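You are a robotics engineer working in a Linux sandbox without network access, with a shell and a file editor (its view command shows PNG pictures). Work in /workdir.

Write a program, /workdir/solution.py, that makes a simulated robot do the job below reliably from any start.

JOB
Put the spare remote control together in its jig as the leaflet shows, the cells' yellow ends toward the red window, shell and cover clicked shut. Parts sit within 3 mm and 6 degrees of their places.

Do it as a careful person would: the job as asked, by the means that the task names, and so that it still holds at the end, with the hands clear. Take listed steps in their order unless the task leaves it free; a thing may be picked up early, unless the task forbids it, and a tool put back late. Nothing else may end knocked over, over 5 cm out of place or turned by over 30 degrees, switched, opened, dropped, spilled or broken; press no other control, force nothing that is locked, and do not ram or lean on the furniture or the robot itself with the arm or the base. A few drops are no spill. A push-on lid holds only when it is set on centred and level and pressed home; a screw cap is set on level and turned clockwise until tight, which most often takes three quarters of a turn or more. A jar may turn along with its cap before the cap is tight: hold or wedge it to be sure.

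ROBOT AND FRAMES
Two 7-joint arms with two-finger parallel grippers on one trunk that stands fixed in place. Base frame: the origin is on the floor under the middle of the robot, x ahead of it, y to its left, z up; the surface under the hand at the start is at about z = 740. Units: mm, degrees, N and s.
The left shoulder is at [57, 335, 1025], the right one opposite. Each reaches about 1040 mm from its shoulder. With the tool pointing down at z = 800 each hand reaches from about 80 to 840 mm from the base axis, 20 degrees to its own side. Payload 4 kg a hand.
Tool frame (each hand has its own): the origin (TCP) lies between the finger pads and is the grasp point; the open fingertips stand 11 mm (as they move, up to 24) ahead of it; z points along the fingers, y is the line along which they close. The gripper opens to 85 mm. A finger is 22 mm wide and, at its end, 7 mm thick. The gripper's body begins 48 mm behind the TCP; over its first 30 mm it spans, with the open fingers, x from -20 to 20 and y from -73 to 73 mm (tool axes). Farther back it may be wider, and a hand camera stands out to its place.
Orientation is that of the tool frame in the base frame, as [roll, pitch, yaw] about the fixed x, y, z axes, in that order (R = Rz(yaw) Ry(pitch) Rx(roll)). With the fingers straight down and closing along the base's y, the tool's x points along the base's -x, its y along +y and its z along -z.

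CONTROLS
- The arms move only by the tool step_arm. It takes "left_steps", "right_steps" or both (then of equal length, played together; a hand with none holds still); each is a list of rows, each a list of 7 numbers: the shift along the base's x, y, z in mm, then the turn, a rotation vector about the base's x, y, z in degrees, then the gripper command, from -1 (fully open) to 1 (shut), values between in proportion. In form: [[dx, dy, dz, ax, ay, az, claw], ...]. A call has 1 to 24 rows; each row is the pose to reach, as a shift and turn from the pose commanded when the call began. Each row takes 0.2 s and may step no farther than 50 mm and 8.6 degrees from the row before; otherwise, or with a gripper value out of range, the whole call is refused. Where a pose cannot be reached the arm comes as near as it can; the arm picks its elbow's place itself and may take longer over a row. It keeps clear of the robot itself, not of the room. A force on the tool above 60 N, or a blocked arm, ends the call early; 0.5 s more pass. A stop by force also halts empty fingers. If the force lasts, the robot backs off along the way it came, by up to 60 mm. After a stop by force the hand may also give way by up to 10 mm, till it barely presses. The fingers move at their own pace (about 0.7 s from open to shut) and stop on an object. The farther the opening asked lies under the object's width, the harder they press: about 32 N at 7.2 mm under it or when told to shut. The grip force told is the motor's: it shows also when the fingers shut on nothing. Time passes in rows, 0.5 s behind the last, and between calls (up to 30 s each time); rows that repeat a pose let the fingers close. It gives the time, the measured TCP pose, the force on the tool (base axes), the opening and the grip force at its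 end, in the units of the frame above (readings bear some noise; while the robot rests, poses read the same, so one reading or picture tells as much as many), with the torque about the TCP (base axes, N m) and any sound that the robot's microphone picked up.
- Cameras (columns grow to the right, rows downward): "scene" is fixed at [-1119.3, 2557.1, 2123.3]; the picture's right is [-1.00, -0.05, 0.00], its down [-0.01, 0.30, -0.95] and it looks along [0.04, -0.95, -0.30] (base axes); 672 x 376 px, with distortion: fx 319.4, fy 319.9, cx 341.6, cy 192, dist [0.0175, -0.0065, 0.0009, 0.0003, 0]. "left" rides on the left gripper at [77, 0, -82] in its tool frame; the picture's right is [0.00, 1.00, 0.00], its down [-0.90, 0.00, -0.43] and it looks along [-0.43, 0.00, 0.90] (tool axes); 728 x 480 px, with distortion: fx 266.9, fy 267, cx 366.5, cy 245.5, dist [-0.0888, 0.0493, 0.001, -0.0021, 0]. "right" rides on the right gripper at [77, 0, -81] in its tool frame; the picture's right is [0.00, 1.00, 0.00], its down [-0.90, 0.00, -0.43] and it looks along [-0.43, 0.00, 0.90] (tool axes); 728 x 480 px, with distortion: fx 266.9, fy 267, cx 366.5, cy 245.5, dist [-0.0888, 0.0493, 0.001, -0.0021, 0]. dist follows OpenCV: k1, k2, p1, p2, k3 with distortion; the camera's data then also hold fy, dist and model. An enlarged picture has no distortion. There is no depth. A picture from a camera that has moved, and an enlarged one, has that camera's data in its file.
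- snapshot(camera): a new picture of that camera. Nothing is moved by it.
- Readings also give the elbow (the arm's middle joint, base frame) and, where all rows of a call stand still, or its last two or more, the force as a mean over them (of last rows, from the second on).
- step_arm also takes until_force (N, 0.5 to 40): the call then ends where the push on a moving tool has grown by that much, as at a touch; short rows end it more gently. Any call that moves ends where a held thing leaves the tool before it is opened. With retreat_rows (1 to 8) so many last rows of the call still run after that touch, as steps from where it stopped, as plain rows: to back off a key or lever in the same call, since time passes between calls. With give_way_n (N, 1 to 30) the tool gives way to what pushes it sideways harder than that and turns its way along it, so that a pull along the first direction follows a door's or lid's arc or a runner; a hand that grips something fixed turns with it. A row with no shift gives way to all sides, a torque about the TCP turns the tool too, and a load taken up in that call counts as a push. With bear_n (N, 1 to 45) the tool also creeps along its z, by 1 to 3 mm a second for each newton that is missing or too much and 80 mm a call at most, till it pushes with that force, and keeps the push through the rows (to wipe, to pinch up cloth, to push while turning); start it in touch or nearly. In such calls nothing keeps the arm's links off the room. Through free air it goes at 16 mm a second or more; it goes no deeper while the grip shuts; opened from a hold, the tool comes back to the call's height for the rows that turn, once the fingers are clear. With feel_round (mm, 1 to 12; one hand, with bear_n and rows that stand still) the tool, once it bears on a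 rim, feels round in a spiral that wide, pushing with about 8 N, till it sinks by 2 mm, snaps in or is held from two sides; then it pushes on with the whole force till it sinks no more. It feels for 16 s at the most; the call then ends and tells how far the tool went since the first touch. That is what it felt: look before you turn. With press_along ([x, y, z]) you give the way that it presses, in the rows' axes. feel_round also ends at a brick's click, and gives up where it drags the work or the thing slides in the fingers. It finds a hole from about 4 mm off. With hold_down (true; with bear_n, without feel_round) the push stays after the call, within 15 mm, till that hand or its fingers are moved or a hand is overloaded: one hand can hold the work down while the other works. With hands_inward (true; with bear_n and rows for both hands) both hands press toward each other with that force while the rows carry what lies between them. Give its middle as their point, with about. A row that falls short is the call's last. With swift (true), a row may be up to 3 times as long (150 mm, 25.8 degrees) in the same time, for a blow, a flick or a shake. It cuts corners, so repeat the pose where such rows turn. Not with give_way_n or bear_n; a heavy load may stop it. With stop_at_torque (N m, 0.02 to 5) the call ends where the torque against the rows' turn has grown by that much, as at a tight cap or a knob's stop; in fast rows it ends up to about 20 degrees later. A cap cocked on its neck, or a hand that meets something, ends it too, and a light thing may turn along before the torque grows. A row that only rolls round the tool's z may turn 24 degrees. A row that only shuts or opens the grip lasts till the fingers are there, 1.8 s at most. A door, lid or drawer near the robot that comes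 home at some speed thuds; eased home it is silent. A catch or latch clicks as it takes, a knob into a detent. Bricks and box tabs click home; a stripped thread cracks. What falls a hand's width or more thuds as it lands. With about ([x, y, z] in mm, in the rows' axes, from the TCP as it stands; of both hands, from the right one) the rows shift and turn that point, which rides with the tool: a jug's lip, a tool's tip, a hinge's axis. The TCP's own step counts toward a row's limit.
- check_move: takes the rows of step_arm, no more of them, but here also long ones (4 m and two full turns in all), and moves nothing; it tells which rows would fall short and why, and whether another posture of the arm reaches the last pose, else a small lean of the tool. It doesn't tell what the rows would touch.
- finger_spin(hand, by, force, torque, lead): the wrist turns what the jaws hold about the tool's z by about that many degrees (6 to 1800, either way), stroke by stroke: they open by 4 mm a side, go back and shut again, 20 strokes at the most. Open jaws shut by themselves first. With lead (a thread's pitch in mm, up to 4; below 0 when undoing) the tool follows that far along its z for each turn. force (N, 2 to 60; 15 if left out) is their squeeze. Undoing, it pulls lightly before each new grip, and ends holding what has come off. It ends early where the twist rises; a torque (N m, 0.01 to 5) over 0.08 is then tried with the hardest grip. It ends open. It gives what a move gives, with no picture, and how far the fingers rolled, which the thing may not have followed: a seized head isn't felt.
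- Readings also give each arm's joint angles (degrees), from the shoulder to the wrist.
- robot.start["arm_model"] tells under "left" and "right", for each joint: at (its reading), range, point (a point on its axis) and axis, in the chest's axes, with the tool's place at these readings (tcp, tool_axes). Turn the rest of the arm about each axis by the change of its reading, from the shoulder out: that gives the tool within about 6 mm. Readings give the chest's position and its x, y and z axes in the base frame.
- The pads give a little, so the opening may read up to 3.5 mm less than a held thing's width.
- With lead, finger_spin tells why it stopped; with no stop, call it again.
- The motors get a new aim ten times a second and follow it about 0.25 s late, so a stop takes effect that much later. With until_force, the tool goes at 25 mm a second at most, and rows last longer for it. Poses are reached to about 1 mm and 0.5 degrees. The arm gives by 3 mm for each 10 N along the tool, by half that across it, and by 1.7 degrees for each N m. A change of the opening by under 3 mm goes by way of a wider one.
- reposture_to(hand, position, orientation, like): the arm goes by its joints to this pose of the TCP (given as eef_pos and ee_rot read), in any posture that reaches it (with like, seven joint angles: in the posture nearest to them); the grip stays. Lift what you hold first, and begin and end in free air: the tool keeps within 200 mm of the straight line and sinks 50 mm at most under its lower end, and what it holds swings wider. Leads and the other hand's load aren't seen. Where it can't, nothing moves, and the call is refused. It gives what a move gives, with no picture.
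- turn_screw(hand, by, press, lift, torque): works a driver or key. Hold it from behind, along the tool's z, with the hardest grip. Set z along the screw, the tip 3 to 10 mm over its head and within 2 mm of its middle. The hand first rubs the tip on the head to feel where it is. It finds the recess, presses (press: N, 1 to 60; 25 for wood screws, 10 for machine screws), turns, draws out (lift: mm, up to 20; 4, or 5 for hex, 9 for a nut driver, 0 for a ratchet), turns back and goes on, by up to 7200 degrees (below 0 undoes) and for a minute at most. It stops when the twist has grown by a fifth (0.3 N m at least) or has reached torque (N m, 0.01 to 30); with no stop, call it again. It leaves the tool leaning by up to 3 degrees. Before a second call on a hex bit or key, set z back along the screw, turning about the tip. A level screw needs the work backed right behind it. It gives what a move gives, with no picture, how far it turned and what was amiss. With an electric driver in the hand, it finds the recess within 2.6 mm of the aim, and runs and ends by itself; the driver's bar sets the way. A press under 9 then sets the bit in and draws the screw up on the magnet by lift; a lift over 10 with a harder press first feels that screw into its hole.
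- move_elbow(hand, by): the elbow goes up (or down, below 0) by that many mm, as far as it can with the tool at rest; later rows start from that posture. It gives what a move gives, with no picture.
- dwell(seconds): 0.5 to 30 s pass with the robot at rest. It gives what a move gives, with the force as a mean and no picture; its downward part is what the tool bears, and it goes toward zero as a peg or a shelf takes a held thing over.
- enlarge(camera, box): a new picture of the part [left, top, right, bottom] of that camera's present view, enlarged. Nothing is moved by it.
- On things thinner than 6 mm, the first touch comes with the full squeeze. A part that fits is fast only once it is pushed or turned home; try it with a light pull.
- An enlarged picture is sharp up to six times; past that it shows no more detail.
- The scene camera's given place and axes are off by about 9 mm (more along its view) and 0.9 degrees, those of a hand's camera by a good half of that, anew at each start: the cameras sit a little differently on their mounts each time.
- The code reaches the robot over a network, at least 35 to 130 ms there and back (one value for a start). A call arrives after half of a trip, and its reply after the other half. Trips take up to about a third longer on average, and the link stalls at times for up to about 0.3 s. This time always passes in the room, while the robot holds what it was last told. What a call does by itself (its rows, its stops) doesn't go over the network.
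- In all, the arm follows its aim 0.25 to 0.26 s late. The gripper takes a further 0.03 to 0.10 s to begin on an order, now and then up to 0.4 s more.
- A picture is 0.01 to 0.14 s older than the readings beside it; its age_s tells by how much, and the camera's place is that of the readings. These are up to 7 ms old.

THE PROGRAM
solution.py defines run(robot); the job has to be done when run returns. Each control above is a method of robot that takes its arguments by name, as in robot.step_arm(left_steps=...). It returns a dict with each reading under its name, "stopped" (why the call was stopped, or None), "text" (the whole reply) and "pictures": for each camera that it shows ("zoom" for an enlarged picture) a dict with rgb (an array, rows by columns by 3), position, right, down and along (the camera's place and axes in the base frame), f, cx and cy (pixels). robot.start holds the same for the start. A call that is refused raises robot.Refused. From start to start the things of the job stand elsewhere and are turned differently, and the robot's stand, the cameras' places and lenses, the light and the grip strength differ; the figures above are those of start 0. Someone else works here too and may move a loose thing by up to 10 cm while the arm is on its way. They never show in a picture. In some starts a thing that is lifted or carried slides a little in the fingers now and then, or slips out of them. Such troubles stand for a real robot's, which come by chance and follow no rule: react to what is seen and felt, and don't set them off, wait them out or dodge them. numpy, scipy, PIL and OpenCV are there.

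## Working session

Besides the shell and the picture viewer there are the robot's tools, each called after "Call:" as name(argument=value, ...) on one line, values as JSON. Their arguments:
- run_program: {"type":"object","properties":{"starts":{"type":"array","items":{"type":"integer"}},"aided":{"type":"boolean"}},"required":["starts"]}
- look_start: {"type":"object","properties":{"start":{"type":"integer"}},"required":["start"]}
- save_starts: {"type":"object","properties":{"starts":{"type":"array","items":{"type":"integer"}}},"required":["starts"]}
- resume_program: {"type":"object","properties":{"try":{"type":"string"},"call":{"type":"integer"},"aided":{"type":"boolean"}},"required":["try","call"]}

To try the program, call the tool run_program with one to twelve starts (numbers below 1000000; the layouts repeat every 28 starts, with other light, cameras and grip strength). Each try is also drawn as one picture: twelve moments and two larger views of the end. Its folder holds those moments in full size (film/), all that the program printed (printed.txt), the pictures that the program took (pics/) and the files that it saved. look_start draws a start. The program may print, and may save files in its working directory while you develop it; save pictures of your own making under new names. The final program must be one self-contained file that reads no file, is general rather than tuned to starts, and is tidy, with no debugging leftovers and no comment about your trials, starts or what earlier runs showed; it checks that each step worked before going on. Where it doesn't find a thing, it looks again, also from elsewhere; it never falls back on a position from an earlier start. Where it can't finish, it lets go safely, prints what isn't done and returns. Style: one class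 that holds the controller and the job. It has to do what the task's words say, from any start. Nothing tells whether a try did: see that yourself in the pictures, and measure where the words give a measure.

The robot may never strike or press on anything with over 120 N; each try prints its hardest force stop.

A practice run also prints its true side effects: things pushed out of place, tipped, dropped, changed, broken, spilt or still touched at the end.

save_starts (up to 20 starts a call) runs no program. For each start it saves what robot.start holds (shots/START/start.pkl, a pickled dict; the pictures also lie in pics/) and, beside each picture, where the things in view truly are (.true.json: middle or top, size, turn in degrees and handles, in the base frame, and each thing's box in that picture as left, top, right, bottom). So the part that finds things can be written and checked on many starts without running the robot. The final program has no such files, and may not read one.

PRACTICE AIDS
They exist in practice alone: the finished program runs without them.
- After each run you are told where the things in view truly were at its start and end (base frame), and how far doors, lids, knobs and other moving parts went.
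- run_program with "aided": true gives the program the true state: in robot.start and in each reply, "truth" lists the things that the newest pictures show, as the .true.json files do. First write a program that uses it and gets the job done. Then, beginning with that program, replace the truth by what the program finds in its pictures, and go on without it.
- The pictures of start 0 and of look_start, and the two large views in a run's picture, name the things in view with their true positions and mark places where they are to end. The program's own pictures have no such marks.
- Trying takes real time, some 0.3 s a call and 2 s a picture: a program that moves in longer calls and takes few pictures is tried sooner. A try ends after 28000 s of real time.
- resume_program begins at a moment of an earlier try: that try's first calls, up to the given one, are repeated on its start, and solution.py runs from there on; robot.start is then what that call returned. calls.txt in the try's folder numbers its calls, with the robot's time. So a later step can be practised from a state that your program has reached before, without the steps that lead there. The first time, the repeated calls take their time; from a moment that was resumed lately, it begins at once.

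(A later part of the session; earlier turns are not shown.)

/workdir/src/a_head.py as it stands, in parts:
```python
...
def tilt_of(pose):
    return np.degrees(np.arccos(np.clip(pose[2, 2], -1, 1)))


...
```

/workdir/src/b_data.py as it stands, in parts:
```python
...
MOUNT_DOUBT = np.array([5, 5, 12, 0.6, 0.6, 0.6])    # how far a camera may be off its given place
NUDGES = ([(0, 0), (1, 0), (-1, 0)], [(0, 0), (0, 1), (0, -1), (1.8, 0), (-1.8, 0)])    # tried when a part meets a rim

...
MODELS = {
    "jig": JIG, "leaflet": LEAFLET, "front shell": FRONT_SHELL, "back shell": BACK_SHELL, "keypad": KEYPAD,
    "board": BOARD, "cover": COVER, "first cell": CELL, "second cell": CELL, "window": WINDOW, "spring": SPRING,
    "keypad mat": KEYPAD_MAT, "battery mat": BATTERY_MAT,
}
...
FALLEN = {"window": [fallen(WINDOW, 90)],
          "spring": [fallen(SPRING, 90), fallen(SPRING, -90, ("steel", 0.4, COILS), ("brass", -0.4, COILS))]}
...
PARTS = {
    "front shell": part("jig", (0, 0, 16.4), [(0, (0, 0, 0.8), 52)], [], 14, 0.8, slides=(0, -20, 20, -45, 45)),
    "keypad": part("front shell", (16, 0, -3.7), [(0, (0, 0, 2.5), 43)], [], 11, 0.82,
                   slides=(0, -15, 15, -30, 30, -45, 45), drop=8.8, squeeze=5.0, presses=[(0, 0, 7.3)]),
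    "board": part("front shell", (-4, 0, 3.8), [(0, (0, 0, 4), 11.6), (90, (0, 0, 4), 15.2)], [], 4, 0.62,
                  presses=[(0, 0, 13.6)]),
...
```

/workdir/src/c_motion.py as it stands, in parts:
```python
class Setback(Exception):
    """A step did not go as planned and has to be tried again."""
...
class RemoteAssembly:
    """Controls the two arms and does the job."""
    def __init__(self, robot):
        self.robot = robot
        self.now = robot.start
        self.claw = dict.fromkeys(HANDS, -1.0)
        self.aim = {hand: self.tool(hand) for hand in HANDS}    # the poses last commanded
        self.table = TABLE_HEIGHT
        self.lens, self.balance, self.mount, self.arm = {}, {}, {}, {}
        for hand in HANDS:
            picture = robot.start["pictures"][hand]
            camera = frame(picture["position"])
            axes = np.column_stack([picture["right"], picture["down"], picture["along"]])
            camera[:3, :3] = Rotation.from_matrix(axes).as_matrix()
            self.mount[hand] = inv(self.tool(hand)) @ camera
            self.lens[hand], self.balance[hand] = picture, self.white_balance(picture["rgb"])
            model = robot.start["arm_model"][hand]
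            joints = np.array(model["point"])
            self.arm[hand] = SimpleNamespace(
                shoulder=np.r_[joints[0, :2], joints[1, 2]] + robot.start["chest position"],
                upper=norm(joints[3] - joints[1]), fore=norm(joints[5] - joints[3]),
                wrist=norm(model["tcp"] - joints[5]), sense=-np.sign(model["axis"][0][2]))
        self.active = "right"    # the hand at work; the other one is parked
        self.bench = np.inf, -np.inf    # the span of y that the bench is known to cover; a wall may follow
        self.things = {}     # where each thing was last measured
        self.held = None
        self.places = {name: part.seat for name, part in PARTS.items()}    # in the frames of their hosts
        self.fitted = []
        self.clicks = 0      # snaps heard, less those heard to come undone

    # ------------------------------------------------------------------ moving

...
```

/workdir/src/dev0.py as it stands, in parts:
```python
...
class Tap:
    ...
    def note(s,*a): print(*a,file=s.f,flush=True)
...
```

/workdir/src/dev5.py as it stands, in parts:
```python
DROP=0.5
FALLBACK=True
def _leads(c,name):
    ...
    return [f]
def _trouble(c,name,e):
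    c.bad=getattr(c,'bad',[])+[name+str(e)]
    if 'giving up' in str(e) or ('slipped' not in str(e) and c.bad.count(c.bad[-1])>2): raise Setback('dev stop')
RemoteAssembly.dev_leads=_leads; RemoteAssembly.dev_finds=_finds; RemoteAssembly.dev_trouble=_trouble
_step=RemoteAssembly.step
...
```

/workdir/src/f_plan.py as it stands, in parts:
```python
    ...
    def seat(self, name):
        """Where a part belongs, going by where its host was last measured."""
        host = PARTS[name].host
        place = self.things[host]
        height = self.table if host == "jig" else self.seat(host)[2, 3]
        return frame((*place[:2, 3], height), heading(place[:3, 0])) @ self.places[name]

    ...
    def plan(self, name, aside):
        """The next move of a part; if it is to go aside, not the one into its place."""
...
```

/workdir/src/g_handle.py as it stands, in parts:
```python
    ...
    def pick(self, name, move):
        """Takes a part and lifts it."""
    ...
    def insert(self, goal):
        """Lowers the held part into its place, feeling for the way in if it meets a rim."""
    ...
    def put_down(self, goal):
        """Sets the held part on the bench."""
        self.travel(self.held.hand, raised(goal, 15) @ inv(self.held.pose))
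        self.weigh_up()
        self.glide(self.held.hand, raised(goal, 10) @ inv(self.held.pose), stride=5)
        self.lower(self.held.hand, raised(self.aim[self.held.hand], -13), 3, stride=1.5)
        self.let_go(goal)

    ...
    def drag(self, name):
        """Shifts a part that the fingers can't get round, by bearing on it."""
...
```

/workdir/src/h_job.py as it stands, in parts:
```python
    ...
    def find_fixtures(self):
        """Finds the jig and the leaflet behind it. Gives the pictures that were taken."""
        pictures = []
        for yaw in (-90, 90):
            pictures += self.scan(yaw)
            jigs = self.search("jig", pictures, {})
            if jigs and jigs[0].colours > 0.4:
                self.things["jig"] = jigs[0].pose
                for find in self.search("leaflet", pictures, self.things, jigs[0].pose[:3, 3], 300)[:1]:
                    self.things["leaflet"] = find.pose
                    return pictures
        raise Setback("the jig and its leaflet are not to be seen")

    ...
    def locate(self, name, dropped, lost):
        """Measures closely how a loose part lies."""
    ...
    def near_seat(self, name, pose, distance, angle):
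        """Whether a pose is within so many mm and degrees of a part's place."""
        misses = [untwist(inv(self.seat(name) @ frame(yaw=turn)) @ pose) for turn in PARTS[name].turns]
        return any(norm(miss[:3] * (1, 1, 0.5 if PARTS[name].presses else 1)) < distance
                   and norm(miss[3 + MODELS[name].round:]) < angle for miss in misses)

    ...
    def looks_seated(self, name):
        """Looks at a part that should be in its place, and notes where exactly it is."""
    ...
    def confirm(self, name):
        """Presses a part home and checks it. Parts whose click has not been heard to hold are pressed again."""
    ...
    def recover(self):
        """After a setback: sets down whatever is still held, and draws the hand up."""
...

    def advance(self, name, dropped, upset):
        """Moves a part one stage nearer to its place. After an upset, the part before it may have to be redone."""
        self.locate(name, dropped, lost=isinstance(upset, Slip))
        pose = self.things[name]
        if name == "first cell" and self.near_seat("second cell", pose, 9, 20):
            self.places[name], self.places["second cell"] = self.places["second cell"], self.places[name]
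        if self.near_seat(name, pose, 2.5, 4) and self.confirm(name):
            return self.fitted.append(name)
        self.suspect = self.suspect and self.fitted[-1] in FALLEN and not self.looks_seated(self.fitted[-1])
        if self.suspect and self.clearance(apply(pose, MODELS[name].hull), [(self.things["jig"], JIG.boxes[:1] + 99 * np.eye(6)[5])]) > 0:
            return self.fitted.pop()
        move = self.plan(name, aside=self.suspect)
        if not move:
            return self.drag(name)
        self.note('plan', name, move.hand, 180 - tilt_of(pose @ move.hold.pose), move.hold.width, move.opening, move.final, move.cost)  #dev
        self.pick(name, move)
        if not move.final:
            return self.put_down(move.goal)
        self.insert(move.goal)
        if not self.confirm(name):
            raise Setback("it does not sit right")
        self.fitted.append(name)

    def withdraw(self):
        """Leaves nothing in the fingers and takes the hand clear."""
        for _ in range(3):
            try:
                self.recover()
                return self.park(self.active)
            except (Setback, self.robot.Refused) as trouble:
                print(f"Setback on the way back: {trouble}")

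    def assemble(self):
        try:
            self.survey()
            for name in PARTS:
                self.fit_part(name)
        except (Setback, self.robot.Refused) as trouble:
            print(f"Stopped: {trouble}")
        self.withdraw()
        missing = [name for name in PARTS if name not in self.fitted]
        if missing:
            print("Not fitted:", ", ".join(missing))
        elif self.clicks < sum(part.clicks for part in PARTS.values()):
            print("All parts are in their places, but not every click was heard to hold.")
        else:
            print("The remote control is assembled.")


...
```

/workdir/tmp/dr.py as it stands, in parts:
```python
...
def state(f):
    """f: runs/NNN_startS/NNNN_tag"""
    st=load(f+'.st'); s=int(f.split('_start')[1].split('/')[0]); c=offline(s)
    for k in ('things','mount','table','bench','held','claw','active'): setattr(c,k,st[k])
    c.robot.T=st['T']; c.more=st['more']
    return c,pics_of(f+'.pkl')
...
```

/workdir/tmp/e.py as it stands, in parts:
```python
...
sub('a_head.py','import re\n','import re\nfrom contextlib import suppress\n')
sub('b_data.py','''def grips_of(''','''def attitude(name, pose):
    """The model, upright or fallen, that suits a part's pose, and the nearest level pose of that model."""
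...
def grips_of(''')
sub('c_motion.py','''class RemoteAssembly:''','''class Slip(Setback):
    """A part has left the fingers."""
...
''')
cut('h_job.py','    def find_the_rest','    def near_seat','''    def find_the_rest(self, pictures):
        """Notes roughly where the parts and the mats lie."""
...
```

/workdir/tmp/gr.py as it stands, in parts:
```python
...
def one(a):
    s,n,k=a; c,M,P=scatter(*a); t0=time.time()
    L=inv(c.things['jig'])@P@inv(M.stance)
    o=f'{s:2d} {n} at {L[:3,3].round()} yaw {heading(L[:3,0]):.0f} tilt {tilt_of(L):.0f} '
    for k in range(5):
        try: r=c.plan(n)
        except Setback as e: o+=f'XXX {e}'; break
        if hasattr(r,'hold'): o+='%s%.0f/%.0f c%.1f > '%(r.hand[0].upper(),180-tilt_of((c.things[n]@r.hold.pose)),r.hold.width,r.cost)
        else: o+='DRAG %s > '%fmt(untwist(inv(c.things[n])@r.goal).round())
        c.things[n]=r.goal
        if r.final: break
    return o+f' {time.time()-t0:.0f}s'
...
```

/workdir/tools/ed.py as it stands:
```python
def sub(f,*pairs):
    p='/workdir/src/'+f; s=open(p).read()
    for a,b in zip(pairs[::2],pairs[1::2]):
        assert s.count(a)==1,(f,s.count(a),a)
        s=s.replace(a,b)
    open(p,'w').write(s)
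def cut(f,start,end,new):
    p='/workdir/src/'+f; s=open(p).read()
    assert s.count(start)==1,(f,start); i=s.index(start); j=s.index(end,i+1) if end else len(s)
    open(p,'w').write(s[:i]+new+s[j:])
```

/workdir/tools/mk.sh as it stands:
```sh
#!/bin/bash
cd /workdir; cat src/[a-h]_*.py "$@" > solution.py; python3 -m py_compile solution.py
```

```bash
cd /workdir; cat src/d_see.py
```

```text
    # ------------------------------------------------------------------ seeing

    def shoot(self, hand, points=None, box=(0, 0, 1, 1)):
        """An enlarged picture from a hand's camera that takes in these points, or this share of its view."""
        lens, tool = self.lens[hand], self.tool(hand)
        size = np.array(lens["rgb"].shape[1::-1], float)
        box = np.tile(size, 2) * box
        if points is not None:
            local = apply(inv(tool @ self.mount[hand]), points)
            rays = local[:, :2] / np.maximum(local[:, 2:], 20)
            pixels = np.clip(rays * lens["f"] + (lens["cx"], lens["cy"]), 0, size)
            half = size * np.clip((np.ptp(pixels, axis=0) / size).max(), 1 / 6, 0.8) / 2
            middle = np.clip((pixels.min(0) + pixels.max(0)) / 2, half, size - half)
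            box = np.r_[middle - half, middle + half]
        zoom = self.robot.enlarge(camera=hand, box=box.tolist())["pictures"]["zoom"]
        image = cv2.GaussianBlur(zoom["rgb"].astype(np.float32), (0, 0), 0.8) * self.balance[hand]
        return SimpleNamespace(hand=hand, tool=tool, gap=self.gap(hand), image=image, maps={},
                               f=zoom["f"], centre=np.array([zoom["cx"], zoom["cy"]]))

    @staticmethod
    def white_balance(image):
        """Gains for red, green and blue that give the mats their true colour."""
        red, green, blue = image.reshape(-1, 3).T + 2.0
        mat = (blue > 1.8 * red) & (blue > 60) & (blue < 240)
        if mat.sum() < 500:
            return np.ones(3, np.float32)
        return np.float32([0.59 * np.median(green[mat] / red[mat]), 1, 1.39 * np.median(green[mat] / blue[mat])])

    def camera(self, picture):
        return picture.tool @ self.mount[picture.hand]

    def project(self, picture, points, camera=None):
        local = apply(inv(self.camera(picture) if camera is None else camera), points)
        return local[..., :2] / np.maximum(local[..., 2:], 5) * picture.f + picture.centre

    def unproject(self, picture, pixels, height):
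        camera = self.camera(picture)
        rays = np.c_[(pixels - picture.centre) / picture.f, np.ones(len(pixels))] @ camera[:3, :3].T
        return camera[:3, 3] + rays * (height - camera[2, 3]) / np.minimum(rays[:, 2:], -0.05)

    def covered(self, picture, pose, boxes, margin=0.0):
        """The part of a picture that these boxes cover."""
        mask = np.zeros(picture.image.shape[:2], np.uint8)
        for corners in corners_of(np.array(boxes) + np.tile((-margin, margin), 3)):
            pixels = self.project(picture, apply(pose, corners))
            cv2.fillConvexPoly(mask, cv2.convexHull(np.clip(pixels, -2e4, 2e4).astype(np.int32)), 1)
        return mask > 0

    def finger_boxes(self, gap):
        inner, tip = gap / 2, self.tip(gap)
        return np.array(both_boxes([(-11, 11, inner, inner + 7, tip - 37.5, tip),
                                    (-8, 8, inner, inner + 13, tip - 45, tip - 8),
                                    (-20, 20, min(inner, 10), inner + 31, -75, tip - 40)]))

    def colour(self, picture, name):
        """A map of how far each pixel has this colour."""
        if name not in picture.maps:
            logs = np.log(picture.image + 2)
            warmth, pink = logs[..., 0] - logs[..., 2], logs[..., 0] + logs[..., 2] - 2 * logs[..., 1]
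            if name == "open":
                shade = ~self.covered(picture, picture.tool, self.finger_boxes(picture.gap), 2.5)
                shade[[0, -1]] = shade[:, [0, -1]] = False
            elif name == "light":
                shade = logs.mean(2)
            elif name == "busy":
                shade = np.clip(2 * self.blurred(picture, abs(self.edges(picture)), 1.5) - 0.1, 0, 1)
            elif name == "plain":
                shade = 1 - self.colour(picture, "busy")
            elif name == "brass":    # it mirrors the ground, and only adds its own tint
                tint = warmth - pink - self.ground(picture, warmth - pink)
                shade = np.clip(np.minimum(tint / 0.5 - 0.3, -pink / 0.1 - 1.2), 0, 1)
            elif name == "steel":    # greyer than the ground, or brighter if that is grey too
                ground, light = abs(self.ground(picture, warmth)), logs.mean(2) - 3.5
                excess = np.where(ground > 0.3, ground - abs(warmth), (light - self.ground(picture, light)) / 3)
                shade = np.clip(excess / 0.1 - 0.5, 0, 1) * np.clip(pink / 0.1 + 3.5, 0, 1)
            else:
                low, high, least, most = COLOURS[name]
                inside = np.min([warmth - low, high - warmth, pink - least, most - pink], axis=0)
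                shade = np.clip(0.5 + inside / 0.12, 0, 1)
            picture.maps[name] = shade.astype(np.float32)
        return picture.maps[name]

    def pixel_size(self, picture):
        return (self.camera(picture)[2, 3] - self.table) / picture.f

    def ground(self, picture, shade):
        """A map without its small things: the usual value within some 17 mm of each pixel."""
        scale = min(1, self.pixel_size(picture))
        small = cv2.resize(shade, None, fx=scale, fy=scale, interpolation=cv2.INTER_AREA)
        usual = cv2.medianBlur(np.clip((small + 2) * 60, 0, 255).astype(np.uint8), 35)
        return cv2.resize(usual / 60 - 2, shade.shape[::-1])

    def edges(self, picture):
        """A picture's edges, each as a complex number of twice its direction."""
        if "edges" not in picture.maps:
            level = cv2.blur(picture.image.mean(2), (7, 7))[..., None] + 25
            across, down = [cv2.Sobel(picture.image, cv2.CV_32F, *way) / (4 * level) for way in ((1, 0), (0, 1))]
            edges = ((across + 1j * down) ** 2).sum(2) + 1e-9
            thin = cv2.Canny(np.int16(1000 * across), np.int16(1000 * down), 20, 30, L2gradient=True) > 0
            picture.maps["edges"] = edges * thin * np.clip((abs(edges) ** 0.5 - 0.03) / 0.1, 0, 1) / abs(edges)
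        return picture.maps["edges"]

    def blurred(self, picture, lines, blur):
        """Blurs a map of thin lines by so many mm, keeping their height."""
        width = max(1, blur / self.pixel_size(picture))
        return 2.5 * width * cv2.GaussianBlur(np.float32(lines), (0, 0), width)

    def edge_map(self, picture, blur):
        """The blurred edges; where they crowd they count no more than a single one."""
        if blur not in picture.maps:
            edges = self.edges(picture)
            real, imag, crowd = [self.blurred(picture, part, blur) for part in (edges.real, edges.imag, abs(edges))]
            picture.maps[blur] = (real + 1j * imag) / np.maximum(crowd, 1)
        return picture.maps[blur]

    def facing(self, model, pose, eye):
        """The turn that makes a round thing's model face the eye."""
        _, y, z = apply(inv(pose), eye)
        return frame(roll=np.degrees(np.arctan2(-y, z)) if model.round else 0)

    def trust(self, picture, poses):
        """How much a picture counts for each pose: less, if it was taken from afar."""
        return np.minimum(1, 420 / norm(poses[:, :3, 3] - self.camera(picture)[:3, 3], axis=1, keepdims=True)) ** 5

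    def agreement(self, model, poses, pictures, blanks, close=False):
        """How well the colours in these pictures agree with each pose of a thing; about 1 at best.

        Close poses are much alike, so that it is known which of the thing's surroundings it covers.
        """
        score, contrast = np.zeros(len(poses)), np.zeros(len(poses))
        for colour, weight, points in model.patches:
            total, count = np.zeros(len(poses)), np.zeros(len(poses))
            for picture, blank in zip(pictures, blanks):
                eye, local = self.camera(picture)[:3, 3], points
                if close:
                    local = apply(self.facing(model, poses[0], eye), points)
                    if weight < 0 and len(points) > 40 and not model.round:
                        local = local[~crossed(model.boxes, local, apply(inv(poses[0]), eye), 0.5, True)]
                places = placed(poses, local)
                limit = np.array(blank.shape[::-1]) - 1
                x, y = np.clip(self.project(picture, places) + 0.5, 0, limit).astype(int).transpose(2, 0, 1)
                blanked = blank[y, x] > (places[..., 2] + 1) * (weight > 0)
                seen = self.colour(picture, "open")[y, x] * ~(blanked & model.level) * self.trust(picture, poses)
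                total += (self.colour(picture, colour)[y, x] * seen * (~blanked | (colour == "light"))).sum(1)
                count += seen.sum(1)
            if colour == "light":
                contrast += weight * total / np.where(count > 0, count, np.nan)
            else:
                missing = np.maximum(0, (0.8 if weight > 0 else 0.2) * len(points) - count)
                score += weight * (total + missing * (weight < 0)) / (count + missing)
        return score + 0.3 * np.tanh(np.nan_to_num(contrast))

    def edge_agreement(self, model, poses, pictures, blanks, blur, count=120):
        """The share of a thing's edges that these pictures show, for each pose."""
        every, total, seen = len(model.points) // count + 1, 0, 0
        for picture, blank in zip(pictures, blanks):
            local = inv(self.camera(picture)) @ poses
            points, ways = placed(local, model.points[::every]), placed(local, model.ways[::every]) - local[:, None, :3, 3]
            rays = points[..., :2] / np.maximum(points[..., 2:], 5)
            ways = (ways[..., :2] - rays * ways[..., 2:]) @ (1, 1j) + 1e-9
            limit = np.array(blank.shape[::-1]) - 1
            x, y = np.clip(rays * picture.f + picture.centre + 0.5, 0, limit).astype(int).transpose(2, 0, 1)
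            match = np.clip(-(self.edge_map(picture, blur)[y, x] * ways.conj() / ways).real, -0.2, 0.9)
            shown = self.colour(picture, "open")[y, x] * self.trust(picture, poses)
            total, seen = total + (match * shown * (blank[y, x] < np.inf)).sum(1), seen + shown.sum(1)
        return total / np.maximum(seen, 0.8 * len(model.points[::every]))

    def polish(self, model, pose, pictures, blanks, rise=0.0):
        """Improves a rough pose by trying out ever smaller changes."""
        random = np.random.default_rng(0)
        reach = 1 / model.size
        sizes = np.array([4, 4, 4, 3, 4, 3 + 250 * reach]) * (1, 1, *[not model.level] * 3, 1)
        sizes[2:5] *= 1 if len(pictures) > 1 else 0.3
        sizes[2:4] = sizes[2] + rise, sizes[3] * (not model.round)
        for _ in range(10):
            steps = random.normal(size=(120, 6)) * sizes
            steps[0] = 0
            poses = pose @ twists(steps)
            scores = self.agreement(model, poses, pictures, blanks, True)
            lean = np.degrees(np.arccos(np.minimum(poses[:, 2, 2], 1)))
            best = np.argsort(1e-4 * lean ** 2 - scores)[:12]
            pose = pose @ twist(steps[best].mean(0))
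            sizes = 0.5 * sizes + 0.5 * np.sqrt((steps[best] ** 2).mean(0))
        return self.agreement(model, pose[None], pictures, blanks, True)[0], pose

    def guesses(self, model, picture, blank, heights, near, radius):
        """Poses of a thing that agree with one picture: level ones, or those in which it rests on these heights."""
        colour, _, points = model.patches[0]
        anchor = points[norm(points - points.mean(0), axis=1).argmin()]
        rows, columns = np.nonzero(self.colour(picture, colour) * self.colour(picture, "open") * (blank < np.inf) > 0.5)
        bases = np.maximum(self.table + model.base, blank[rows, columns, None] - model.low[2])
        seeds = self.unproject(picture, np.c_[columns, rows], bases + anchor[2])
        seeds = seeds[(norm(seeds - self.camera(picture)[:3, 3], axis=1) < 520)
                      & (seeds[:, 1] > self.bench[0]) & (seeds[:, 1] < self.bench[1] - 80)
                      & (norm(seeds[:, :2] - near[:2], axis=1) < radius + norm(anchor))]
        seeds = seeds[np.unique(np.round(seeds[:, :2] / min(2 + model.size / 35, 7)) @ (1, 1e4), return_index=True)[1]]
        if not len(seeds):
            return []
        turns = np.array([frame(yaw=yaw) @ frame(-anchor) for yaw in np.arange(0, 360, np.clip(900 / model.size, 3, 12))])
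        poses = np.tile(turns, (len(seeds), 1, 1))
        poses[:, :3, 3] += np.repeat(seeds, len(turns), axis=0)
        if heights is not None:
            poses = np.vstack([self.rested(model, some, heights) for some in batches(poses)])
        scores = self.likeness(model, poses, [picture], [blank], None, 3.0, 25)
        poses = poses[np.argsort(-scores)[:min(5000, (scores > 0.2).sum())]]
        return list(distinct(model, poses, 4 + model.size / 15, 400))

    def likeness(self, model, poses, pictures, blanks, heights, blur, count):
        """How well colours, edges and heights agree with each pose, going by about so many points."""
        patches = [(colour, weight, points[::len(points) // count + 1]) for colour, weight, points in model.patches]
        sparse = SimpleNamespace(level=model.level, patches=patches)
        return np.concatenate([self.agreement(sparse, some, pictures, blanks) / 2 - self.unrest(model, some, heights)
                               + self.edge_agreement(model, some, pictures, blanks, blur, 2 * count)
                               for some in batches(poses)])

    def height_map(self, others):
        """A function that gives the height of the bench, or of these things on it, at some points."""
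        corner, grid = np.array([0, -1000]), np.full((2000, 1500), self.table, np.float32)
        tops = [apply(pose, corners[[1, 3, 7, 5]])
                for name, pose in others.items() for corners in corners_of(MODELS[name].boxes)]
        for top in sorted(tops, key=lambda top: top[:, 2].mean()):
            cv2.fillConvexPoly(grid, np.int32(top[:, :2] - corner + 0.5), top[:, 2].mean())
        return lambda points: grid.T[tuple(np.clip(points[..., :2] - corner + 0.5, 0, (1499, 1999)).astype(int).T)].T

    @staticmethod
    def rested(model, poses, heights):
        """These level poses, each tipped and moved up or down till the thing lies as low as it can."""
        half = (model.high - model.low)[:2] / 2 - 1
        spots = spread(-half[0], half[0], -half[1], half[1], 0, step=5)[:, :2]
        poses = poses @ frame(np.r_[model.middle[:2], model.low[2]])
        ground, slopes = heights(placed(poses, np.pad(spots, ((0, 0), (0, 1))))), np.zeros((len(poses), 2))
        for rise in 8 * 0.8 ** np.arange(16):
            first = spots[(ground - slopes @ spots.T).argmax(1)] / half
            slopes += rise * first / (half + 5) / (0.3 + (first ** 2).sum(1, keepdims=True))
        poses[:, 2, 3] = (ground - slopes @ spots.T).max(1)
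        tips = np.c_[np.zeros((len(poses), 3)), 60 * slopes[:, ::-1].clip(-0.9, 0.9) * (1, -1), np.zeros(len(poses))]
        return poses @ twists(tips) @ frame(-np.r_[model.middle[:2], model.low[2]])

    @staticmethod
    def unrest(model, poses, heights):
        """A penalty for poses that lean, hover over these heights or sink into them."""
        leaning = np.interp(np.degrees(np.arccos(poses[:, 2, 2].clip(-1, 1))), (0, 10, 44, 70), (0, 0.06, 0.06, 1))
        if heights is None:
            return leaning
        points = placed(poses, model.bulk[::len(model.bulk) // 150 + 1])
        gaps = points[..., 2] - heights(points)
        return leaning + np.minimum(0.2, np.clip(-gaps - 1, 0, 3).mean(1) / 3 + np.maximum(0, gaps.min(1) - 2) / 30)

    def climb(self, model, poses, pictures, blanks, heights, count, radius):
        """Lets each pose take the best of some random steps, again and again, while the worse ones drop out."""
        random = np.random.default_rng(0)
        tipping = 0 if model.level else 0.4 if heights is None else 1
        swing = np.degrees(2 / (model.high - model.low + 15)[[1, 0, 0]])
        sizes = np.r_[1, 1, not model.level, swing * (tipping * (not model.round), tipping, 1)]
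        apart = np.clip(max(model.size / 12, radius / 8), 6, 22)
        for size, keep in zip((0, 4, 4, 3, 3, 3, 2, 2, 1.5, 1, 1), (300, 200, 150, 100, 60, 40, 30, 20, 15, 0, 0)):
            steps = random.normal(size=(len(poses), 2500 // len(poses) + 1, 6)) * sizes * size
            steps *= random.random(steps.shape) < 0.6
            steps[:, 0] = 0
            trials = poses[:, None] @ twists(steps)
            scores = self.likeness(model, np.vstack(trials), pictures, blanks, heights, 3.0 if keep > 30 else 1.5, 50)
            scores = scores.reshape(len(poses), -1)
            poses = trials[np.arange(len(poses)), scores.argmax(1)][np.argsort(-scores.max(1))]
            poses = distinct(model, poses, apart, max(keep, count))
        return poses

    def blank(self, picture, others, beneath):
        """A map of the height up to which the other things explain each pixel; without limit unless they may lie beneath."""
        tops = np.zeros(picture.image.shape[:2])
        for name, pose in others.items():
            for box, corners in zip(MODELS[name].boxes, corners_of(MODELS[name].boxes)):
                mask = self.covered(picture, pose, [box], 1.5)
                tops[mask] = np.maximum(tops[mask], apply(pose, corners)[:, 2].max() if name in beneath else np.inf)
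        return tops

    def search(self, name, pictures, others, near=np.zeros(3), radius=np.inf, count=3, dropped=False):
        """The likeliest places of a thing in these pictures, the best first.

        The other things are blanked out. A dropped part may lie on top of them, or have fallen over.
        """
        heights = self.height_map(others) if dropped else None
        others = {other: pose for other, pose in others.items() if name in MATS or other not in MATS}
        alike = {other: pose for other, pose in others.items() if name in GREY + MATS or other not in GREY}
        beneath = [other for other in others if dropped and other != "leaflet" and MODELS[other] is not MODELS[name]]
        blanks = [self.blank(picture, alike, beneath) for picture in pictures]
        covers, finds = [(pose, MODELS[other].boxes) for other, pose in others.items()], []
        for model in [MODELS[name]] + FALLEN.get(name, []) * dropped:
            poses = [guess for picture, blank in zip(pictures, blanks)
                     for guess in self.guesses(model, picture, blank, heights, near, radius)]
            for pose in self.climb(model, np.array(poses), pictures, blanks, heights, count, radius) if poses else ():
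                find = max((self.measure(model, pose @ frame(yaw=turn), pictures, blanks, covers, heights)
                            for turn in model.turns), key=lambda find: find.score)
                finds.append(find)
        return sorted(finds, key=lambda find: -find.score)

    def measure(self, model, pose, pictures, blanks, covers, heights):
        """Brings a rough pose to fit the edges, and scores it by these and by the colours."""
        doubt = np.array([3.0, 3, *[0.03 if model.level else 3] * 3, 3])
        doubt[3] *= 0.01 if model.round else 1
        find = self.fit(model, pose, pictures, doubt, covers=covers)
        colours = self.agreement(model, find.pose[None], pictures, blanks, True)[0]
        score = (colours + find.quality) / 2 - self.unrest(model, find.pose[None], heights)[0]
        return SimpleNamespace(pose=find.pose @ model.stance, score=score, colours=colours, quality=find.quality)

    def edges_in_view(self, model, pose, picture, camera, covers):
        """The model's edge points that the picture shows, where they should be, and their directions there."""
        turn = self.facing(model, pose, camera[:3, 3])
        local, ways = apply(turn, model.points), model.ways @ turn[:3, :3].T
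        points = apply(pose, local)
        pixels = self.project(picture, points, camera)
        seen = ((pixels > 4) & (pixels < np.array(picture.image.shape[1::-1]) - 5)).all(1)
        solids = [(picture.tool, self.finger_boxes(picture.gap), 1.0)] + [(p, b, -0.25) for p, b in covers]
        for place, boxes, margin in solids + [(pose, model.boxes, -0.25)] * (not model.round):
            seen &= ~crossed(boxes, apply(inv(place), points), apply(inv(place), camera[:3, 3]), margin)
        ways = self.project(picture, apply(pose, local + 0.1 * ways), camera) - pixels
        return local[seen], pixels[seen], ways[seen] / (norm(ways[seen], axis=1, keepdims=True) + 1e-9)

    def find_edges(self, picture, pixels, ways, reach, tint=None):
        """Seeks an edge across each direction. Gives the normals, the places found and their weights."""
        normals = ways[:, ::-1] * (1, -1)
        steps = np.arange(-int(2 * reach) - 4, int(2 * reach) + 5) / 2
        lines = (pixels[:, None] + steps[:, None] * normals[:, None]).astype(np.float32)
        image = np.dstack([40 * cv2.blur(self.colour(picture, tint), (3, 3))] * 2) if tint else picture.image
        shades = np.mean([cv2.remap(image, lines + (aside * ways[:, None]).astype(np.float32), None,
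                                    cv2.INTER_LINEAR, borderMode=cv2.BORDER_REPLICATE) for aside in (-2, 0, 2)], 0)
        slope = norm(shades[:, 4:] - shades[:, :-4], axis=2) / (shades.mean((1, 2))[:, None] + 25)
        before, at, after, steps = slope[:, :-2], slope[:, 1:-1], slope[:, 2:], steps[3:-3]
        merit = ((at > before) & (at >= after)) * np.minimum(at, 0.35) * np.exp(-(steps / reach) ** 2)
        best = np.arange(len(pixels)), merit.argmax(1)
        offset = steps[best[1]] + (before - after)[best] / (4 * np.minimum((before - 2 * at + after)[best], -1e-9))
        weights = np.clip((at[best] - 0.03) / 0.12, 0, 1) * (merit[best] > 0)
        return normals, pixels + normals * np.where(weights > 0, offset, 0)[:, None], weights

    def fit(self, model, pose, pictures, doubt=(5,) * 6, mount_doubt=(1e-4,) * 6, covers=(),
            reaches=(10, 7, 5, 4, 3, 2.5, 2)):
        """Fits a thing's edges to the pictures, and the camera's mount as far as that is in doubt."""
        change, stiffness = np.zeros(12), 1 / np.r_[doubt, mount_doubt] ** 2

        def misses(change):
            place, shift = pose @ twist(change[:6]), twist(change[6:])
            return np.concatenate([((self.project(picture, apply(place, local), self.camera(picture) @ shift)
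                                     - found) * normals).sum(1) for picture, local, normals, found, _ in marks])

        for reach in reaches:
            marks = []
            for picture in pictures:
                camera = self.camera(picture) @ twist(change[6:])
                local, pixels, ways = self.edges_in_view(model, pose @ twist(change[:6]), picture, camera, covers)
                if len(local):
                    marks.append((picture, local, *self.find_edges(picture, pixels, ways, reach, model.tint)))
            if not marks:
                return SimpleNamespace(pose=pose, mount=np.eye(4), quality=0.0)
            strength, miss, step = np.concatenate([mark[4] for mark in marks]), misses(change), np.zeros(12)
            slopes = np.column_stack([(misses(change + 0.01 * unit) - miss) / 0.01 for unit in np.eye(12)])
            for _ in range(5):
                weighted = slopes.T * strength / (4 + (8 * (miss + slopes @ step) / reach) ** 2)
                step = -np.linalg.solve(weighted @ slopes + np.diag(stiffness), weighted @ miss + stiffness * change)
            change += step
        return SimpleNamespace(pose=pose @ twist(change[:6]), mount=twist(change[6:]),
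                               quality=np.mean(strength * (abs(misses(change)) < 1.2)))
```

```bash
cd /workdir; cat > tmp/e1.py <<'EOF'
exec(open('/workdir/tools/ed.py').read())
cut('h_job.py','    def advance(self','    def withdraw(self)','''    def advance(self, name, dropped, lost):
        """Moves a part one stage nearer to its place, or out of the way if the one before it has been upset."""
        self.locate(name, dropped, lost)
        pose = self.things[name]
        if name == "first cell" and self.near_seat("second cell", pose, 9, 20):
            self.places[name], self.places["second cell"] = self.places["second cell"], self.places[name]
        if self.near_seat(name, pose, 2.5, 4) and self.confirm(name):
            return self.fitted.append(name)
        if self.suspect and self.looks_seated(self.suspect):
            self.suspect = None
        if self.suspect and norm((pose - self.seat(self.suspect))[:2, 3]) > MODELS[name].size / 2 + 40:
            return self.fitted.remove(self.suspect)
        move = self.plan(name, aside=bool(self.suspect))
        if not move:
            return self.drag(name)
        self.note('plan', name, move.hand, 180 - tilt_of(pose @ move.hold.pose), move.hold.width, move.opening, move.final, move.cost)  #dev
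        self.pick(name, move)
        if not move.final:
            return self.put_down(move.goal)
        self.insert(move.goal)
        if not self.confirm(name):
            raise Setback("it does not sit right")
        self.fitted.append(name)

    def fit_part(self, name):
        """Works on a part till it is fitted, or till the one before it is found to need fitting again."""
        count, setback, self.suspect = len(self.fitted), None, None
        while len(self.fitted) == count:
            if self.effort[name] > PATIENCE:
                raise Setback(f"the {name} could not be fitted")
            try:
                if setback:
                    self.recover()
                self.advance(name, dropped=self.effort[name] > 0, lost=isinstance(setback, Slip))
                setback = None
            except (Setback, self.robot.Refused) as trouble:
                print(f"Setback with the {name}: {trouble}")
                self.note('SETBACK', name, trouble)  #dev
                self.dev_trouble(name, trouble)  #dev
                setback = trouble
                self.suspect = next((other for other in self.fitted[-1:] if other in FALLEN), None)
            self.effort[name] += 1 if not setback or isinstance(setback, Slip) else 3

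''')
sub('h_job.py','''            for name in PARTS:
                self.fit_part(name)
''','''            while len(self.fitted) < len(PARTS):
                self.fit_part(list(PARTS)[len(self.fitted)])
''','jigs[0].colours > 0.4','jigs[0].colours > 0.25')
sub('b_data.py','''        self.fitted = []
''','''        self.fitted = []
        self.suspect = None    # a fitted part that a setback may have knocked over
        self.effort = dict.fromkeys(PARTS, 0)
''','''NUDGES =''','''PATIENCE = 24               # the effort spent on one part at most: a move counts 1, a failed one 3
NUDGES =''')
s=open('/workdir/src/dev5.py').read()
i=s.index('FALLBACK=True'); j=s.index('def _trouble')
s=s[:i]+s[j:]
s=s.replace("RemoteAssembly.dev_leads=_leads; RemoteAssembly.dev_finds=_finds; ","").replace("'giving up' in str(e) or ('slipped' not in str(e) and c.bad.count(c.bad[-1])>2)","'slipped' not in str(e) and c.bad.count(c.bad[-1])>3")
open('/workdir/src/dev5.py','w').write(s)
EOF
python3 tmp/e1.py; tools/mk.sh src/dev0.py src/dev5.py; sed -i 's/c\.plan(n)/c.plan(n,False)/' tmp/pl.py tmp/gr.py tmp/pr.py; cat tmp/dr.py tmp/c.py tools/dev.py; ls runs | tail -20; python3 -m pyflakes solution.py 2>&1 | head
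```

```text
exec(open('tools/dev.py').read())
def state(f):
    """f: runs/NNN_startS/NNNN_tag"""
    st=load(f+'.st'); s=int(f.split('_start')[1].split('/')[0]); c=offline(s)
    for k in ('things','mount','table','bench','held','claw','active'): setattr(c,k,st[k])
    c.robot.T=st['T']; c.more=st['more']
    return c,pics_of(f+'.pkl')
if __name__=='__main__':
  for f in sys.argv[1:]:
    f='runs/'+f; c,P=state(f); tag=f.split('/')[-1].split('_',1)[1]; kind,name=tag.split('_',1); name=name.replace('_',' ')
    t0=time.time(); mid=apply(c.more[0],MODELS[name].middle) if c.more else np.zeros(3)
    r=c.search(name,P,c.things,mid,*{'close':(40,3),'round':(170,5),'scan':(np.inf,8)}[kind],True)
    print(f,'%.0fs'%(time.time()-t0),'truth tilt',c.robot.T.get(name,{}).get('tilt'))
    for x in r[:4]: print('   ',fmt([x.colours*100,x.quality*100,tilt_of(x.pose),c.terr(name,x.pose)]))
    if r:
        m=MODELS[name]; ims=[draw(c,m,r[0].pose,p) for p in P[:3]]
        cv2.imwrite('tmp/a.png',cv2.resize(np.hstack(ims),None,fx=.7,fy=.7,interpolation=cv2.INTER_AREA)[...,::-1])
exec(open('tmp/dr.py').read().split("if __name__")[0])
rows=[]
for f in sys.argv[1:]:
    c,P=state('runs/'+f); kind,name=f.split('/')[-1].split('_',1)[1].split('_',1); name=name.replace('_',' ')
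    c.things.pop(name,None); m=MODELS[name]
    mid=apply(c.more[0],m.middle); r=c.search(name,P,c.things,mid,*{'close':(40,3),'round':(170,5),'set':(30,3)}[kind],True)
    for x in r[:4]: print(f,fmt([x.score*100,x.colours*100,x.quality*100,tilt_of(x.pose),c.terr(name,x.pose)]))
    row=[]
    for p in P:
        t=c.robot.T[name]; u=c.project(p,np.array(t['centre'],float)); h=int(.8*norm(m.high-m.low)/c.pixel_size(p)); S=250
        M=np.float32([[S/(2*h),0,S/2-u[0]*S/(2*h)],[0,S/(2*h),S/2-u[1]*S/(2*h)]])
        w=lambda im:cv2.warpAffine(im,M,(S,S))
        im=w((255*np.clip(p.image/np.percentile(p.image,99.5),0,1)**.6).astype(np.uint8))
        for q in c.edges_in_view(m,r[0].pose,p,c.camera(p),())[1]:
            q=M@np.r_[q,1]; cv2.circle(im,(int(q[0]*16),int(q[1]*16)),16,(255,0,255),-1,cv2.LINE_AA,4)
        row+=[im,w(np.dstack([np.uint8(255*c.colour(p,m.patches[0][0]))]*3))]
    r=np.hstack(row); rows.append(np.pad(r,((0,0),(0,1500-r.shape[1]),(0,0))))
cv2.imwrite('tmp/a.png',np.vstack(rows)[...,::-1])
"""offline helpers that use the final-style sources"""
import sys,glob,pickle,json,os
sys.path.insert(0,'/workdir/tools')
from pm import montage
for f in sorted(glob.glob('/workdir/src/[a-h]_*.py')): pass
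_src=''.join(open(f).read() for f in sorted(glob.glob('/workdir/src/[a-h]_*.py')))
open('/workdir/tmp/_all.py','w').write(_src)
exec(compile(_src,'/workdir/tmp/_all.py','exec'))
np.set_printoptions(precision=2,suppress=True,linewidth=200)
def load(f): return pickle.load(open(f,'rb'))
def pics_of(f): return [SimpleNamespace(**dict(d,maps={},image=(d['image'] if d['image'].ndim==3 else cv2.imdecode(d['image'],1)).astype(np.float32))) for d in load(f)]
def truths(s):
    th={}
    for c in ('scene','left','right'):
        for t in json.load(open(f'/workdir/shots/{s%28}/pics/000_{c}.true.json'))['things']:
            th[(t['name'],tuple(t['centre']))]=t
    return [t for k,t in sorted(th.items())]
def offline(s):
    return RemoteAssembly(SimpleNamespace(start=load(f'/workdir/shots/{s%28}/start.pkl')))
def ortho(p,C,x0,x1,y0,y1,z,s=1):
    X,Y=np.meshgrid(np.arange(x1,x0,-1/s),np.arange(y1,y0,-1/s),indexing='ij')
    L=apply(inv(C),np.stack([X,Y,X*0+z],-1))
    uv=(L[...,:2]/np.maximum(L[...,2:],1)*p.f+p.centre).astype(np.float32)
    return cv2.remap(p.image,uv,None,cv2.INTER_LINEAR)

exec(open('/workdir/src/dev0.py').read())
def show(T): return f"{T[:3,3]} ypr {Rotation.from_matrix(T[:3,:3]).as_euler('ZYX',degrees=True)}"
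def setup(s,run='011',cal=True):
    D=f'/workdir/runs/{run}_start{s}/'; c=offline(s); c.mount=load(D+'mount.pkl'); c.D=D
    for h in HANDS: c.balance[h]=c.white_balance(np.vstack([p.image.reshape(-1,3) for p in pics_of(D+'survey.pkl') if p.hand==h]))
    if cal: c.mount,c.jig=load(D+'cal.pkl')
    def pics(n):
        if not os.path.exists(D+n+'.pkl'): return []
        P=pics_of(D+n+'.pkl')
        if run=='011':
            for p in P: p.image=p.image*c.balance[p.hand]
        return P
    c.pics=pics
    return c
def draw(c,m,T,p,gamma=.6,covers=()):
    im=(255*np.clip(p.image/np.percentile(p.image,99.5),0,1)**gamma).astype(np.uint8).copy()
    for u in c.edges_in_view(m,T,p,c.camera(p),covers)[1]: cv2.circle(im,(int(u[0]*16),int(u[1]*16)),16,(255,0,255),-1,cv2.LINE_AA,4)
    return im
S11=(0,3,4,5,9,12,16,20,21,22,26,27)
ALL=[('011',s) for s in (0,3,5,9,20,21,22,26,27)]+[('012',s) for s in (1,4,10,12,16,19,23)]
def rect(c,p,T,xr,yr,z,s,gamma=0.6,grid=10,axes=(0,1,2),flatten=False):
    xs=np.arange(xr[0],xr[1],1/s); ys=np.arange(yr[1],yr[0],-1/s)
    X,Y=np.meshgrid(xs,ys); P=np.zeros(X.shape+(3,)); P[...,axes[0]]=X; P[...,axes[1]]=Y; P[...,axes[2]]=z
    im=cv2.remap(p.image.astype(np.float32),c.project(p,apply(T,P)).astype(np.float32),None,cv2.INTER_CUBIC)
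    if flatten: im=im/(cv2.GaussianBlur(im.mean(2),(0,0),8*s)[...,None]+5)
    im=(255*np.clip(im/np.percentile(im,99),0,1)**gamma).astype(np.uint8)
    for x in range(int(np.ceil(xr[0])),int(xr[1])+1):
        u=min(int(round((x-xr[0])*s)),im.shape[1]-1)
        if x%grid==0: cv2.putText(im,str(x),(u-8,22),0,0.35,(255,255,0)); im[::6,u]=(255,255,0)
        if s>=6: im[:8 if x%5==0 else 4,u]=(255,0,0)
    for y in range(int(np.ceil(yr[0])),int(yr[1])+1):
        v=min(int(round((yr[1]-y)*s)),im.shape[0]-1)
        if y%grid==0: cv2.putText(im,str(y),(10,v+4),0,0.35,(255,255,0)); im[v,::6]=(255,255,0)
        if s>=6: im[v,:8 if y%5==0 else 4]=(255,0,0)
    return im
def report(m,cases,R=4,minlen=4):
    """cases: (c,T,pics); per-line offsets"""
    rows={}
    ids=np.concatenate([[i]*max(1,int(norm(np.subtract(b,a))/2.5)) for i,(a,b) in enumerate(m.lines)])
    for c,T,pics in cases:
        for p in pics:
            C=c.camera(p); X,uv,t=c.edges_in_view(m,T,p,C,())
            if len(X)==0: continue
            F=c.facing(m,T,C[:3,3]); idx=norm(apply(inv(F),X)[:,None]-m.points,axis=2).argmin(1)
            n,q,w=c.find_edges(p,uv,t,R); off=((q-uv)*n).sum(1)
            J=np.stack([((c.project(p,apply(T,X+F[:3,:3]@e*.01))-uv)*n).sum(1)/.01 for e in np.eye(3)],1)
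            for a,b,o,d in zip(ids[idx],J,off,w): rows.setdefault(a,[]).append(np.r_[b,o,d])
    for a in sorted(rows):
        l=np.array(m.lines[a],float)
        if norm(l[1]-l[0])<minlen: continue
        A=np.array(rows[a]); J,o,w0=A[:,:3],A[:,3],A[:,4]; d=np.zeros(3)
        for k in range(8):
            w=w0/(1+((o-J@d)/(1 if k>1 else 3))**2); d=np.linalg.solve((J.T*w)@J+np.eye(3)*3,(J.T*w)@o)
        print('  ',' '.join(f'{u:g}' if u==v else f'{u:g}..{v:g}' for u,v in l.T.round(1)),'->',d.round(1),'n',len(o),'w %.1f'%w.mean())
020_start28
020_start30
020_start31
020_start32
020_start33
020_start34
021_start33
022_start33
023_start28
024_start28
025_start35
025_start36
025_start37
025_start38
025_start39
025_start40
025_start41
025_start42
026_start36
027_start40
python3.13: No module named pyflakesTraceback (most recent call last):
  File "/workdir/tmp/e1.py", line 51, in <module>
    sub('b_data.py','''        self.fitted = []
    ~~~^^^^^^^^^^^^^^^^^^^^^^^^^^^^^^^^^^^^^^^^
    ''','''        self.fitted = []
    ^^^^^^^^^^^^^^^^^^^^^^^^^^^^^^^
    ...<2 lines>...
    ''','''NUDGES =''','''PATIENCE = 24               # the effort spent on one part at most: a move counts 1, a failed one 3
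    ^^^^^^^^^^^^^^^^^^^^^^^^^^^^^^^^^^^^^^^^^^^^^^^^^^^^^^^^^^^^^^^^^^^^^^^^^^^^^^^^^^^^^^^^^^^^^^^^^^^^^^^^^^^^^^^^^^^^^^^^^
    NUDGES =''')
    ^^^^^^^^^^^^
  File "<string>", line 4, in sub
AssertionError: ('b_data.py', 0, '        self.fitted = []\n')
```

```bash
cd /workdir; cat > tmp/e1.py <<'EOF'
exec(open('/workdir/tools/ed.py').read())
sub('c_motion.py','''        self.fitted = []
''','''        self.fitted = []
        self.suspect = None    # a fitted part that a setback may have knocked over
        self.effort = dict.fromkeys(PARTS, 0)
''')
sub('b_data.py','''NUDGES =''','''PATIENCE = 24               # the effort spent on one part at most: a move counts 1, a failed one 3
NUDGES =''')
s=open('/workdir/src/dev5.py').read()
i=s.index('FALLBACK=True'); j=s.index('def _trouble')
s=s[:i]+s[j:]
s=s.replace("RemoteAssembly.dev_leads=_leads; RemoteAssembly.dev_finds=_finds; ","").replace("'giving up' in str(e) or ('slipped' not in str(e) and c.bad.count(c.bad[-1])>2)","'slipped' not in str(e) and c.bad.count(c.bad[-1])>3")
open('/workdir/src/dev5.py','w').write(s)
EOF
python3 tmp/e1.py; tools/mk.sh src/dev0.py src/dev5.py; head -8 src/dev5.py
cat > tmp/ls.py <<'EOF'
exec(open('tmp/dr.py').read().split("if __name__")[0])
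for f in sorted(glob.glob('runs/02[05]_start*/*_set_spring.pkl')+glob.glob('runs/02[05]_start*/*_set_window.pkl')):
    f=f[:-4]; c,P=state(f); name=f.split('_set_')[1]
    c.close_ups=lambda *a,**k:P
    log=[]; c.note=lambda *a:log.append(' '.join(map(fmt,a)))
    c.keep=lambda *a:None
    t0=time.time(); r=c.looks_seated(name)
    t=c.robot.T[name]
    print(f[5:],len(P),r,'%.0fs'%(time.time()-t0),'tilt',t['tilt'],' | '.join(log),flush=True)
EOF
export OMP_NUM_THREADS=1; python3 tmp/ls.py
```

```text
DROP=0.5
def _trouble(c,name,e):
    c.bad=getattr(c,'bad',[])+[name+str(e)]
    if 'slipped' not in str(e) and c.bad.count(c.bad[-1])>3: raise Setback('dev stop')
RemoteAssembly.dev_trouble=_trouble
_step=RemoteAssembly.step
def step(c,hand,poses,**o):
    h=c.held
020_start28/0222_set_window 2 False 2s tilt 0 set? window [59.6 [-0.5 11.2 13.7 41.7 -4.1 2.6]]
020_start28/0231_set_window 2 False 2s tilt 0 set? window [55.2 [3.2 9.3 8.2 29.2 -19.2 5.1]]
020_start28/0342_set_spring 2 False 4s tilt 0 set? spring [57.5 [1.0 2.6 3.7 22.3 -2.0 0.9]]
020_start30/0201_set_window 2 True 2s tilt 0 set? window [73.3 [0.2 -0.9 5.2 -2.3 3.4 1.2]] | set window [-0.1 -0.3 -0.0 0.2 0.3 0.2] 0.70 truth [-0.1 0.3 0.2 0.0 0.0]
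020_start30/0210_set_window 2 True 2s tilt 0 set? window [72.7 [0.6 0.1 2.8 1.7 -0.9 -179.7]] | set window [0.6 0.2 -0.0 -0.6 -1.8 0.6] 0.73 truth [-0.1 0.3 0.2 0.0 0.0]
020_start30/0340_set_spring 2 True 4s tilt 0 set? spring [52.6 [1.0 0.1 3.4 -2.0 -4.8 0.5]] | set spring [0.4 0.0 2.1 -0.1 -1.4 -0.3] 0.46 truth [0.2 -0.2 0.4 0.2 0.0]
020_start32/0247_set_window 2 True 2s tilt 0 set? window [65.0 [-0.7 -0.4 1.4 0.2 0.9 -0.7]] | set window [-0.4 -0.4 0.0 0.0 0.7 -0.1] 0.61 truth [1.2 -1.0 0.2 0.3 0.0]
020_start32/0257_set_window 2 True 2s tilt 0 set? window [61.6 [-1.3 0.7 3.4 2.4 6.6 -175.3]] | set window [-0.1 -0.2 0.0 1.2 -1.3 0.2] 0.65 truth [1.2 -1.0 0.2 0.3 0.0]
020_start32/0363_set_spring 2 False 4s tilt 13 set? spring [53.4 [2.8 1.9 8.5 10.7 -17.4 -1.2]]
020_start33/0221_set_window 2 True 2s tilt 0 set? window [73.5 [1.1 -1.6 0.9 -1.7 -1.1 1.0]] | set window [0.8 -1.0 0.0 0.2 -1.1 -0.3] 0.67 truth [0.6 0.0 0.2 0.2 0.0]
020_start33/0230_set_window 2 True 2s tilt 0 set? window [78.4 [0.6 -1.0 2.1 0.8 2.0 179.8]] | set window [-0.0 -1.1 -0.0 -1.5 1.3 1.0] 0.70 truth [0.6 0.0 0.2 0.2 0.0]
025_start37/0333_set_window 2 True 2s tilt 0 set? window [70.4 [0.0 -0.4 6.0 -0.9 3.4 0.2]] | set window [0.3 -0.6 -0.0 -0.7 -2.1 0.6] 0.73 truth [0.7 -0.2 0.2 -0.3 0.0]
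025_start38/0235_set_window 2 True 2s tilt 0 set? window [72.5 [-0.6 -0.1 3.3 -2.8 -0.5 -179.6]] | set window [-0.4 0.1 -0.0 0.2 -0.1 0.1] 0.75 truth [-0.2 -0.5 0.2 -0.3 0.0]
025_start38/0427_set_spring 2 True 4s tilt 0 set? spring [71.6 [1.3 -0.9 1.2 1.5 -1.8 -1.2]] | set spring [0.2 -0.5 -0.6 -0.4 -0.8 -0.1] 0.48 truth [0.9 0.9 0.4 -0.1 0.0]
025_start40/0299_set_window 2 True 2s tilt 0 set? window [69.7 [0.9 -1.6 2.2 5.1 -0.7 -179.4]] | set window [0.0 -1.2 -0.0 -0.3 -0.4 0.5] 0.73 truth [1.1 -0.7 0.2 -0.2 0.0]
025_start40/0407_set_spring 2 False 4s tilt 0 set? spring [45.2 [-0.3 5.2 15.8 -6.4 -4.7 178.5]]
025_start41/0281_set_window 2 True 2s tilt 0 set? window [78.3 [0.2 0.8 4.9 2.9 -1.5 -179.8]] | set window [-0.6 0.8 -0.0 -0.7 0.6 0.2] 0.71 truth [-1.0 -0.3 0.2 -0.0 0.0]
025_start41/0534_set_spring 2 False 4s tilt 90 set? spring [67.3 [15.1 -0.9 12.8 -125.4 -5.0 122.9]]
025_start42/0441_set_window 2 True 2s tilt 0 set? window [72.2 [0.1 -0.9 2.3 0.2 -1.6 -179.7]] | set window [-0.0 -0.9 -0.0 -0.9 0.1 0.2] 0.73 truth [0.7 0.0 0.2 0.1 0.0]
025_start42/0617_set_spring 2 False 4s tilt 91 set? spring [70.9 [0.9 0.4 9.2 -119.3 26.5 -113.8]]
```

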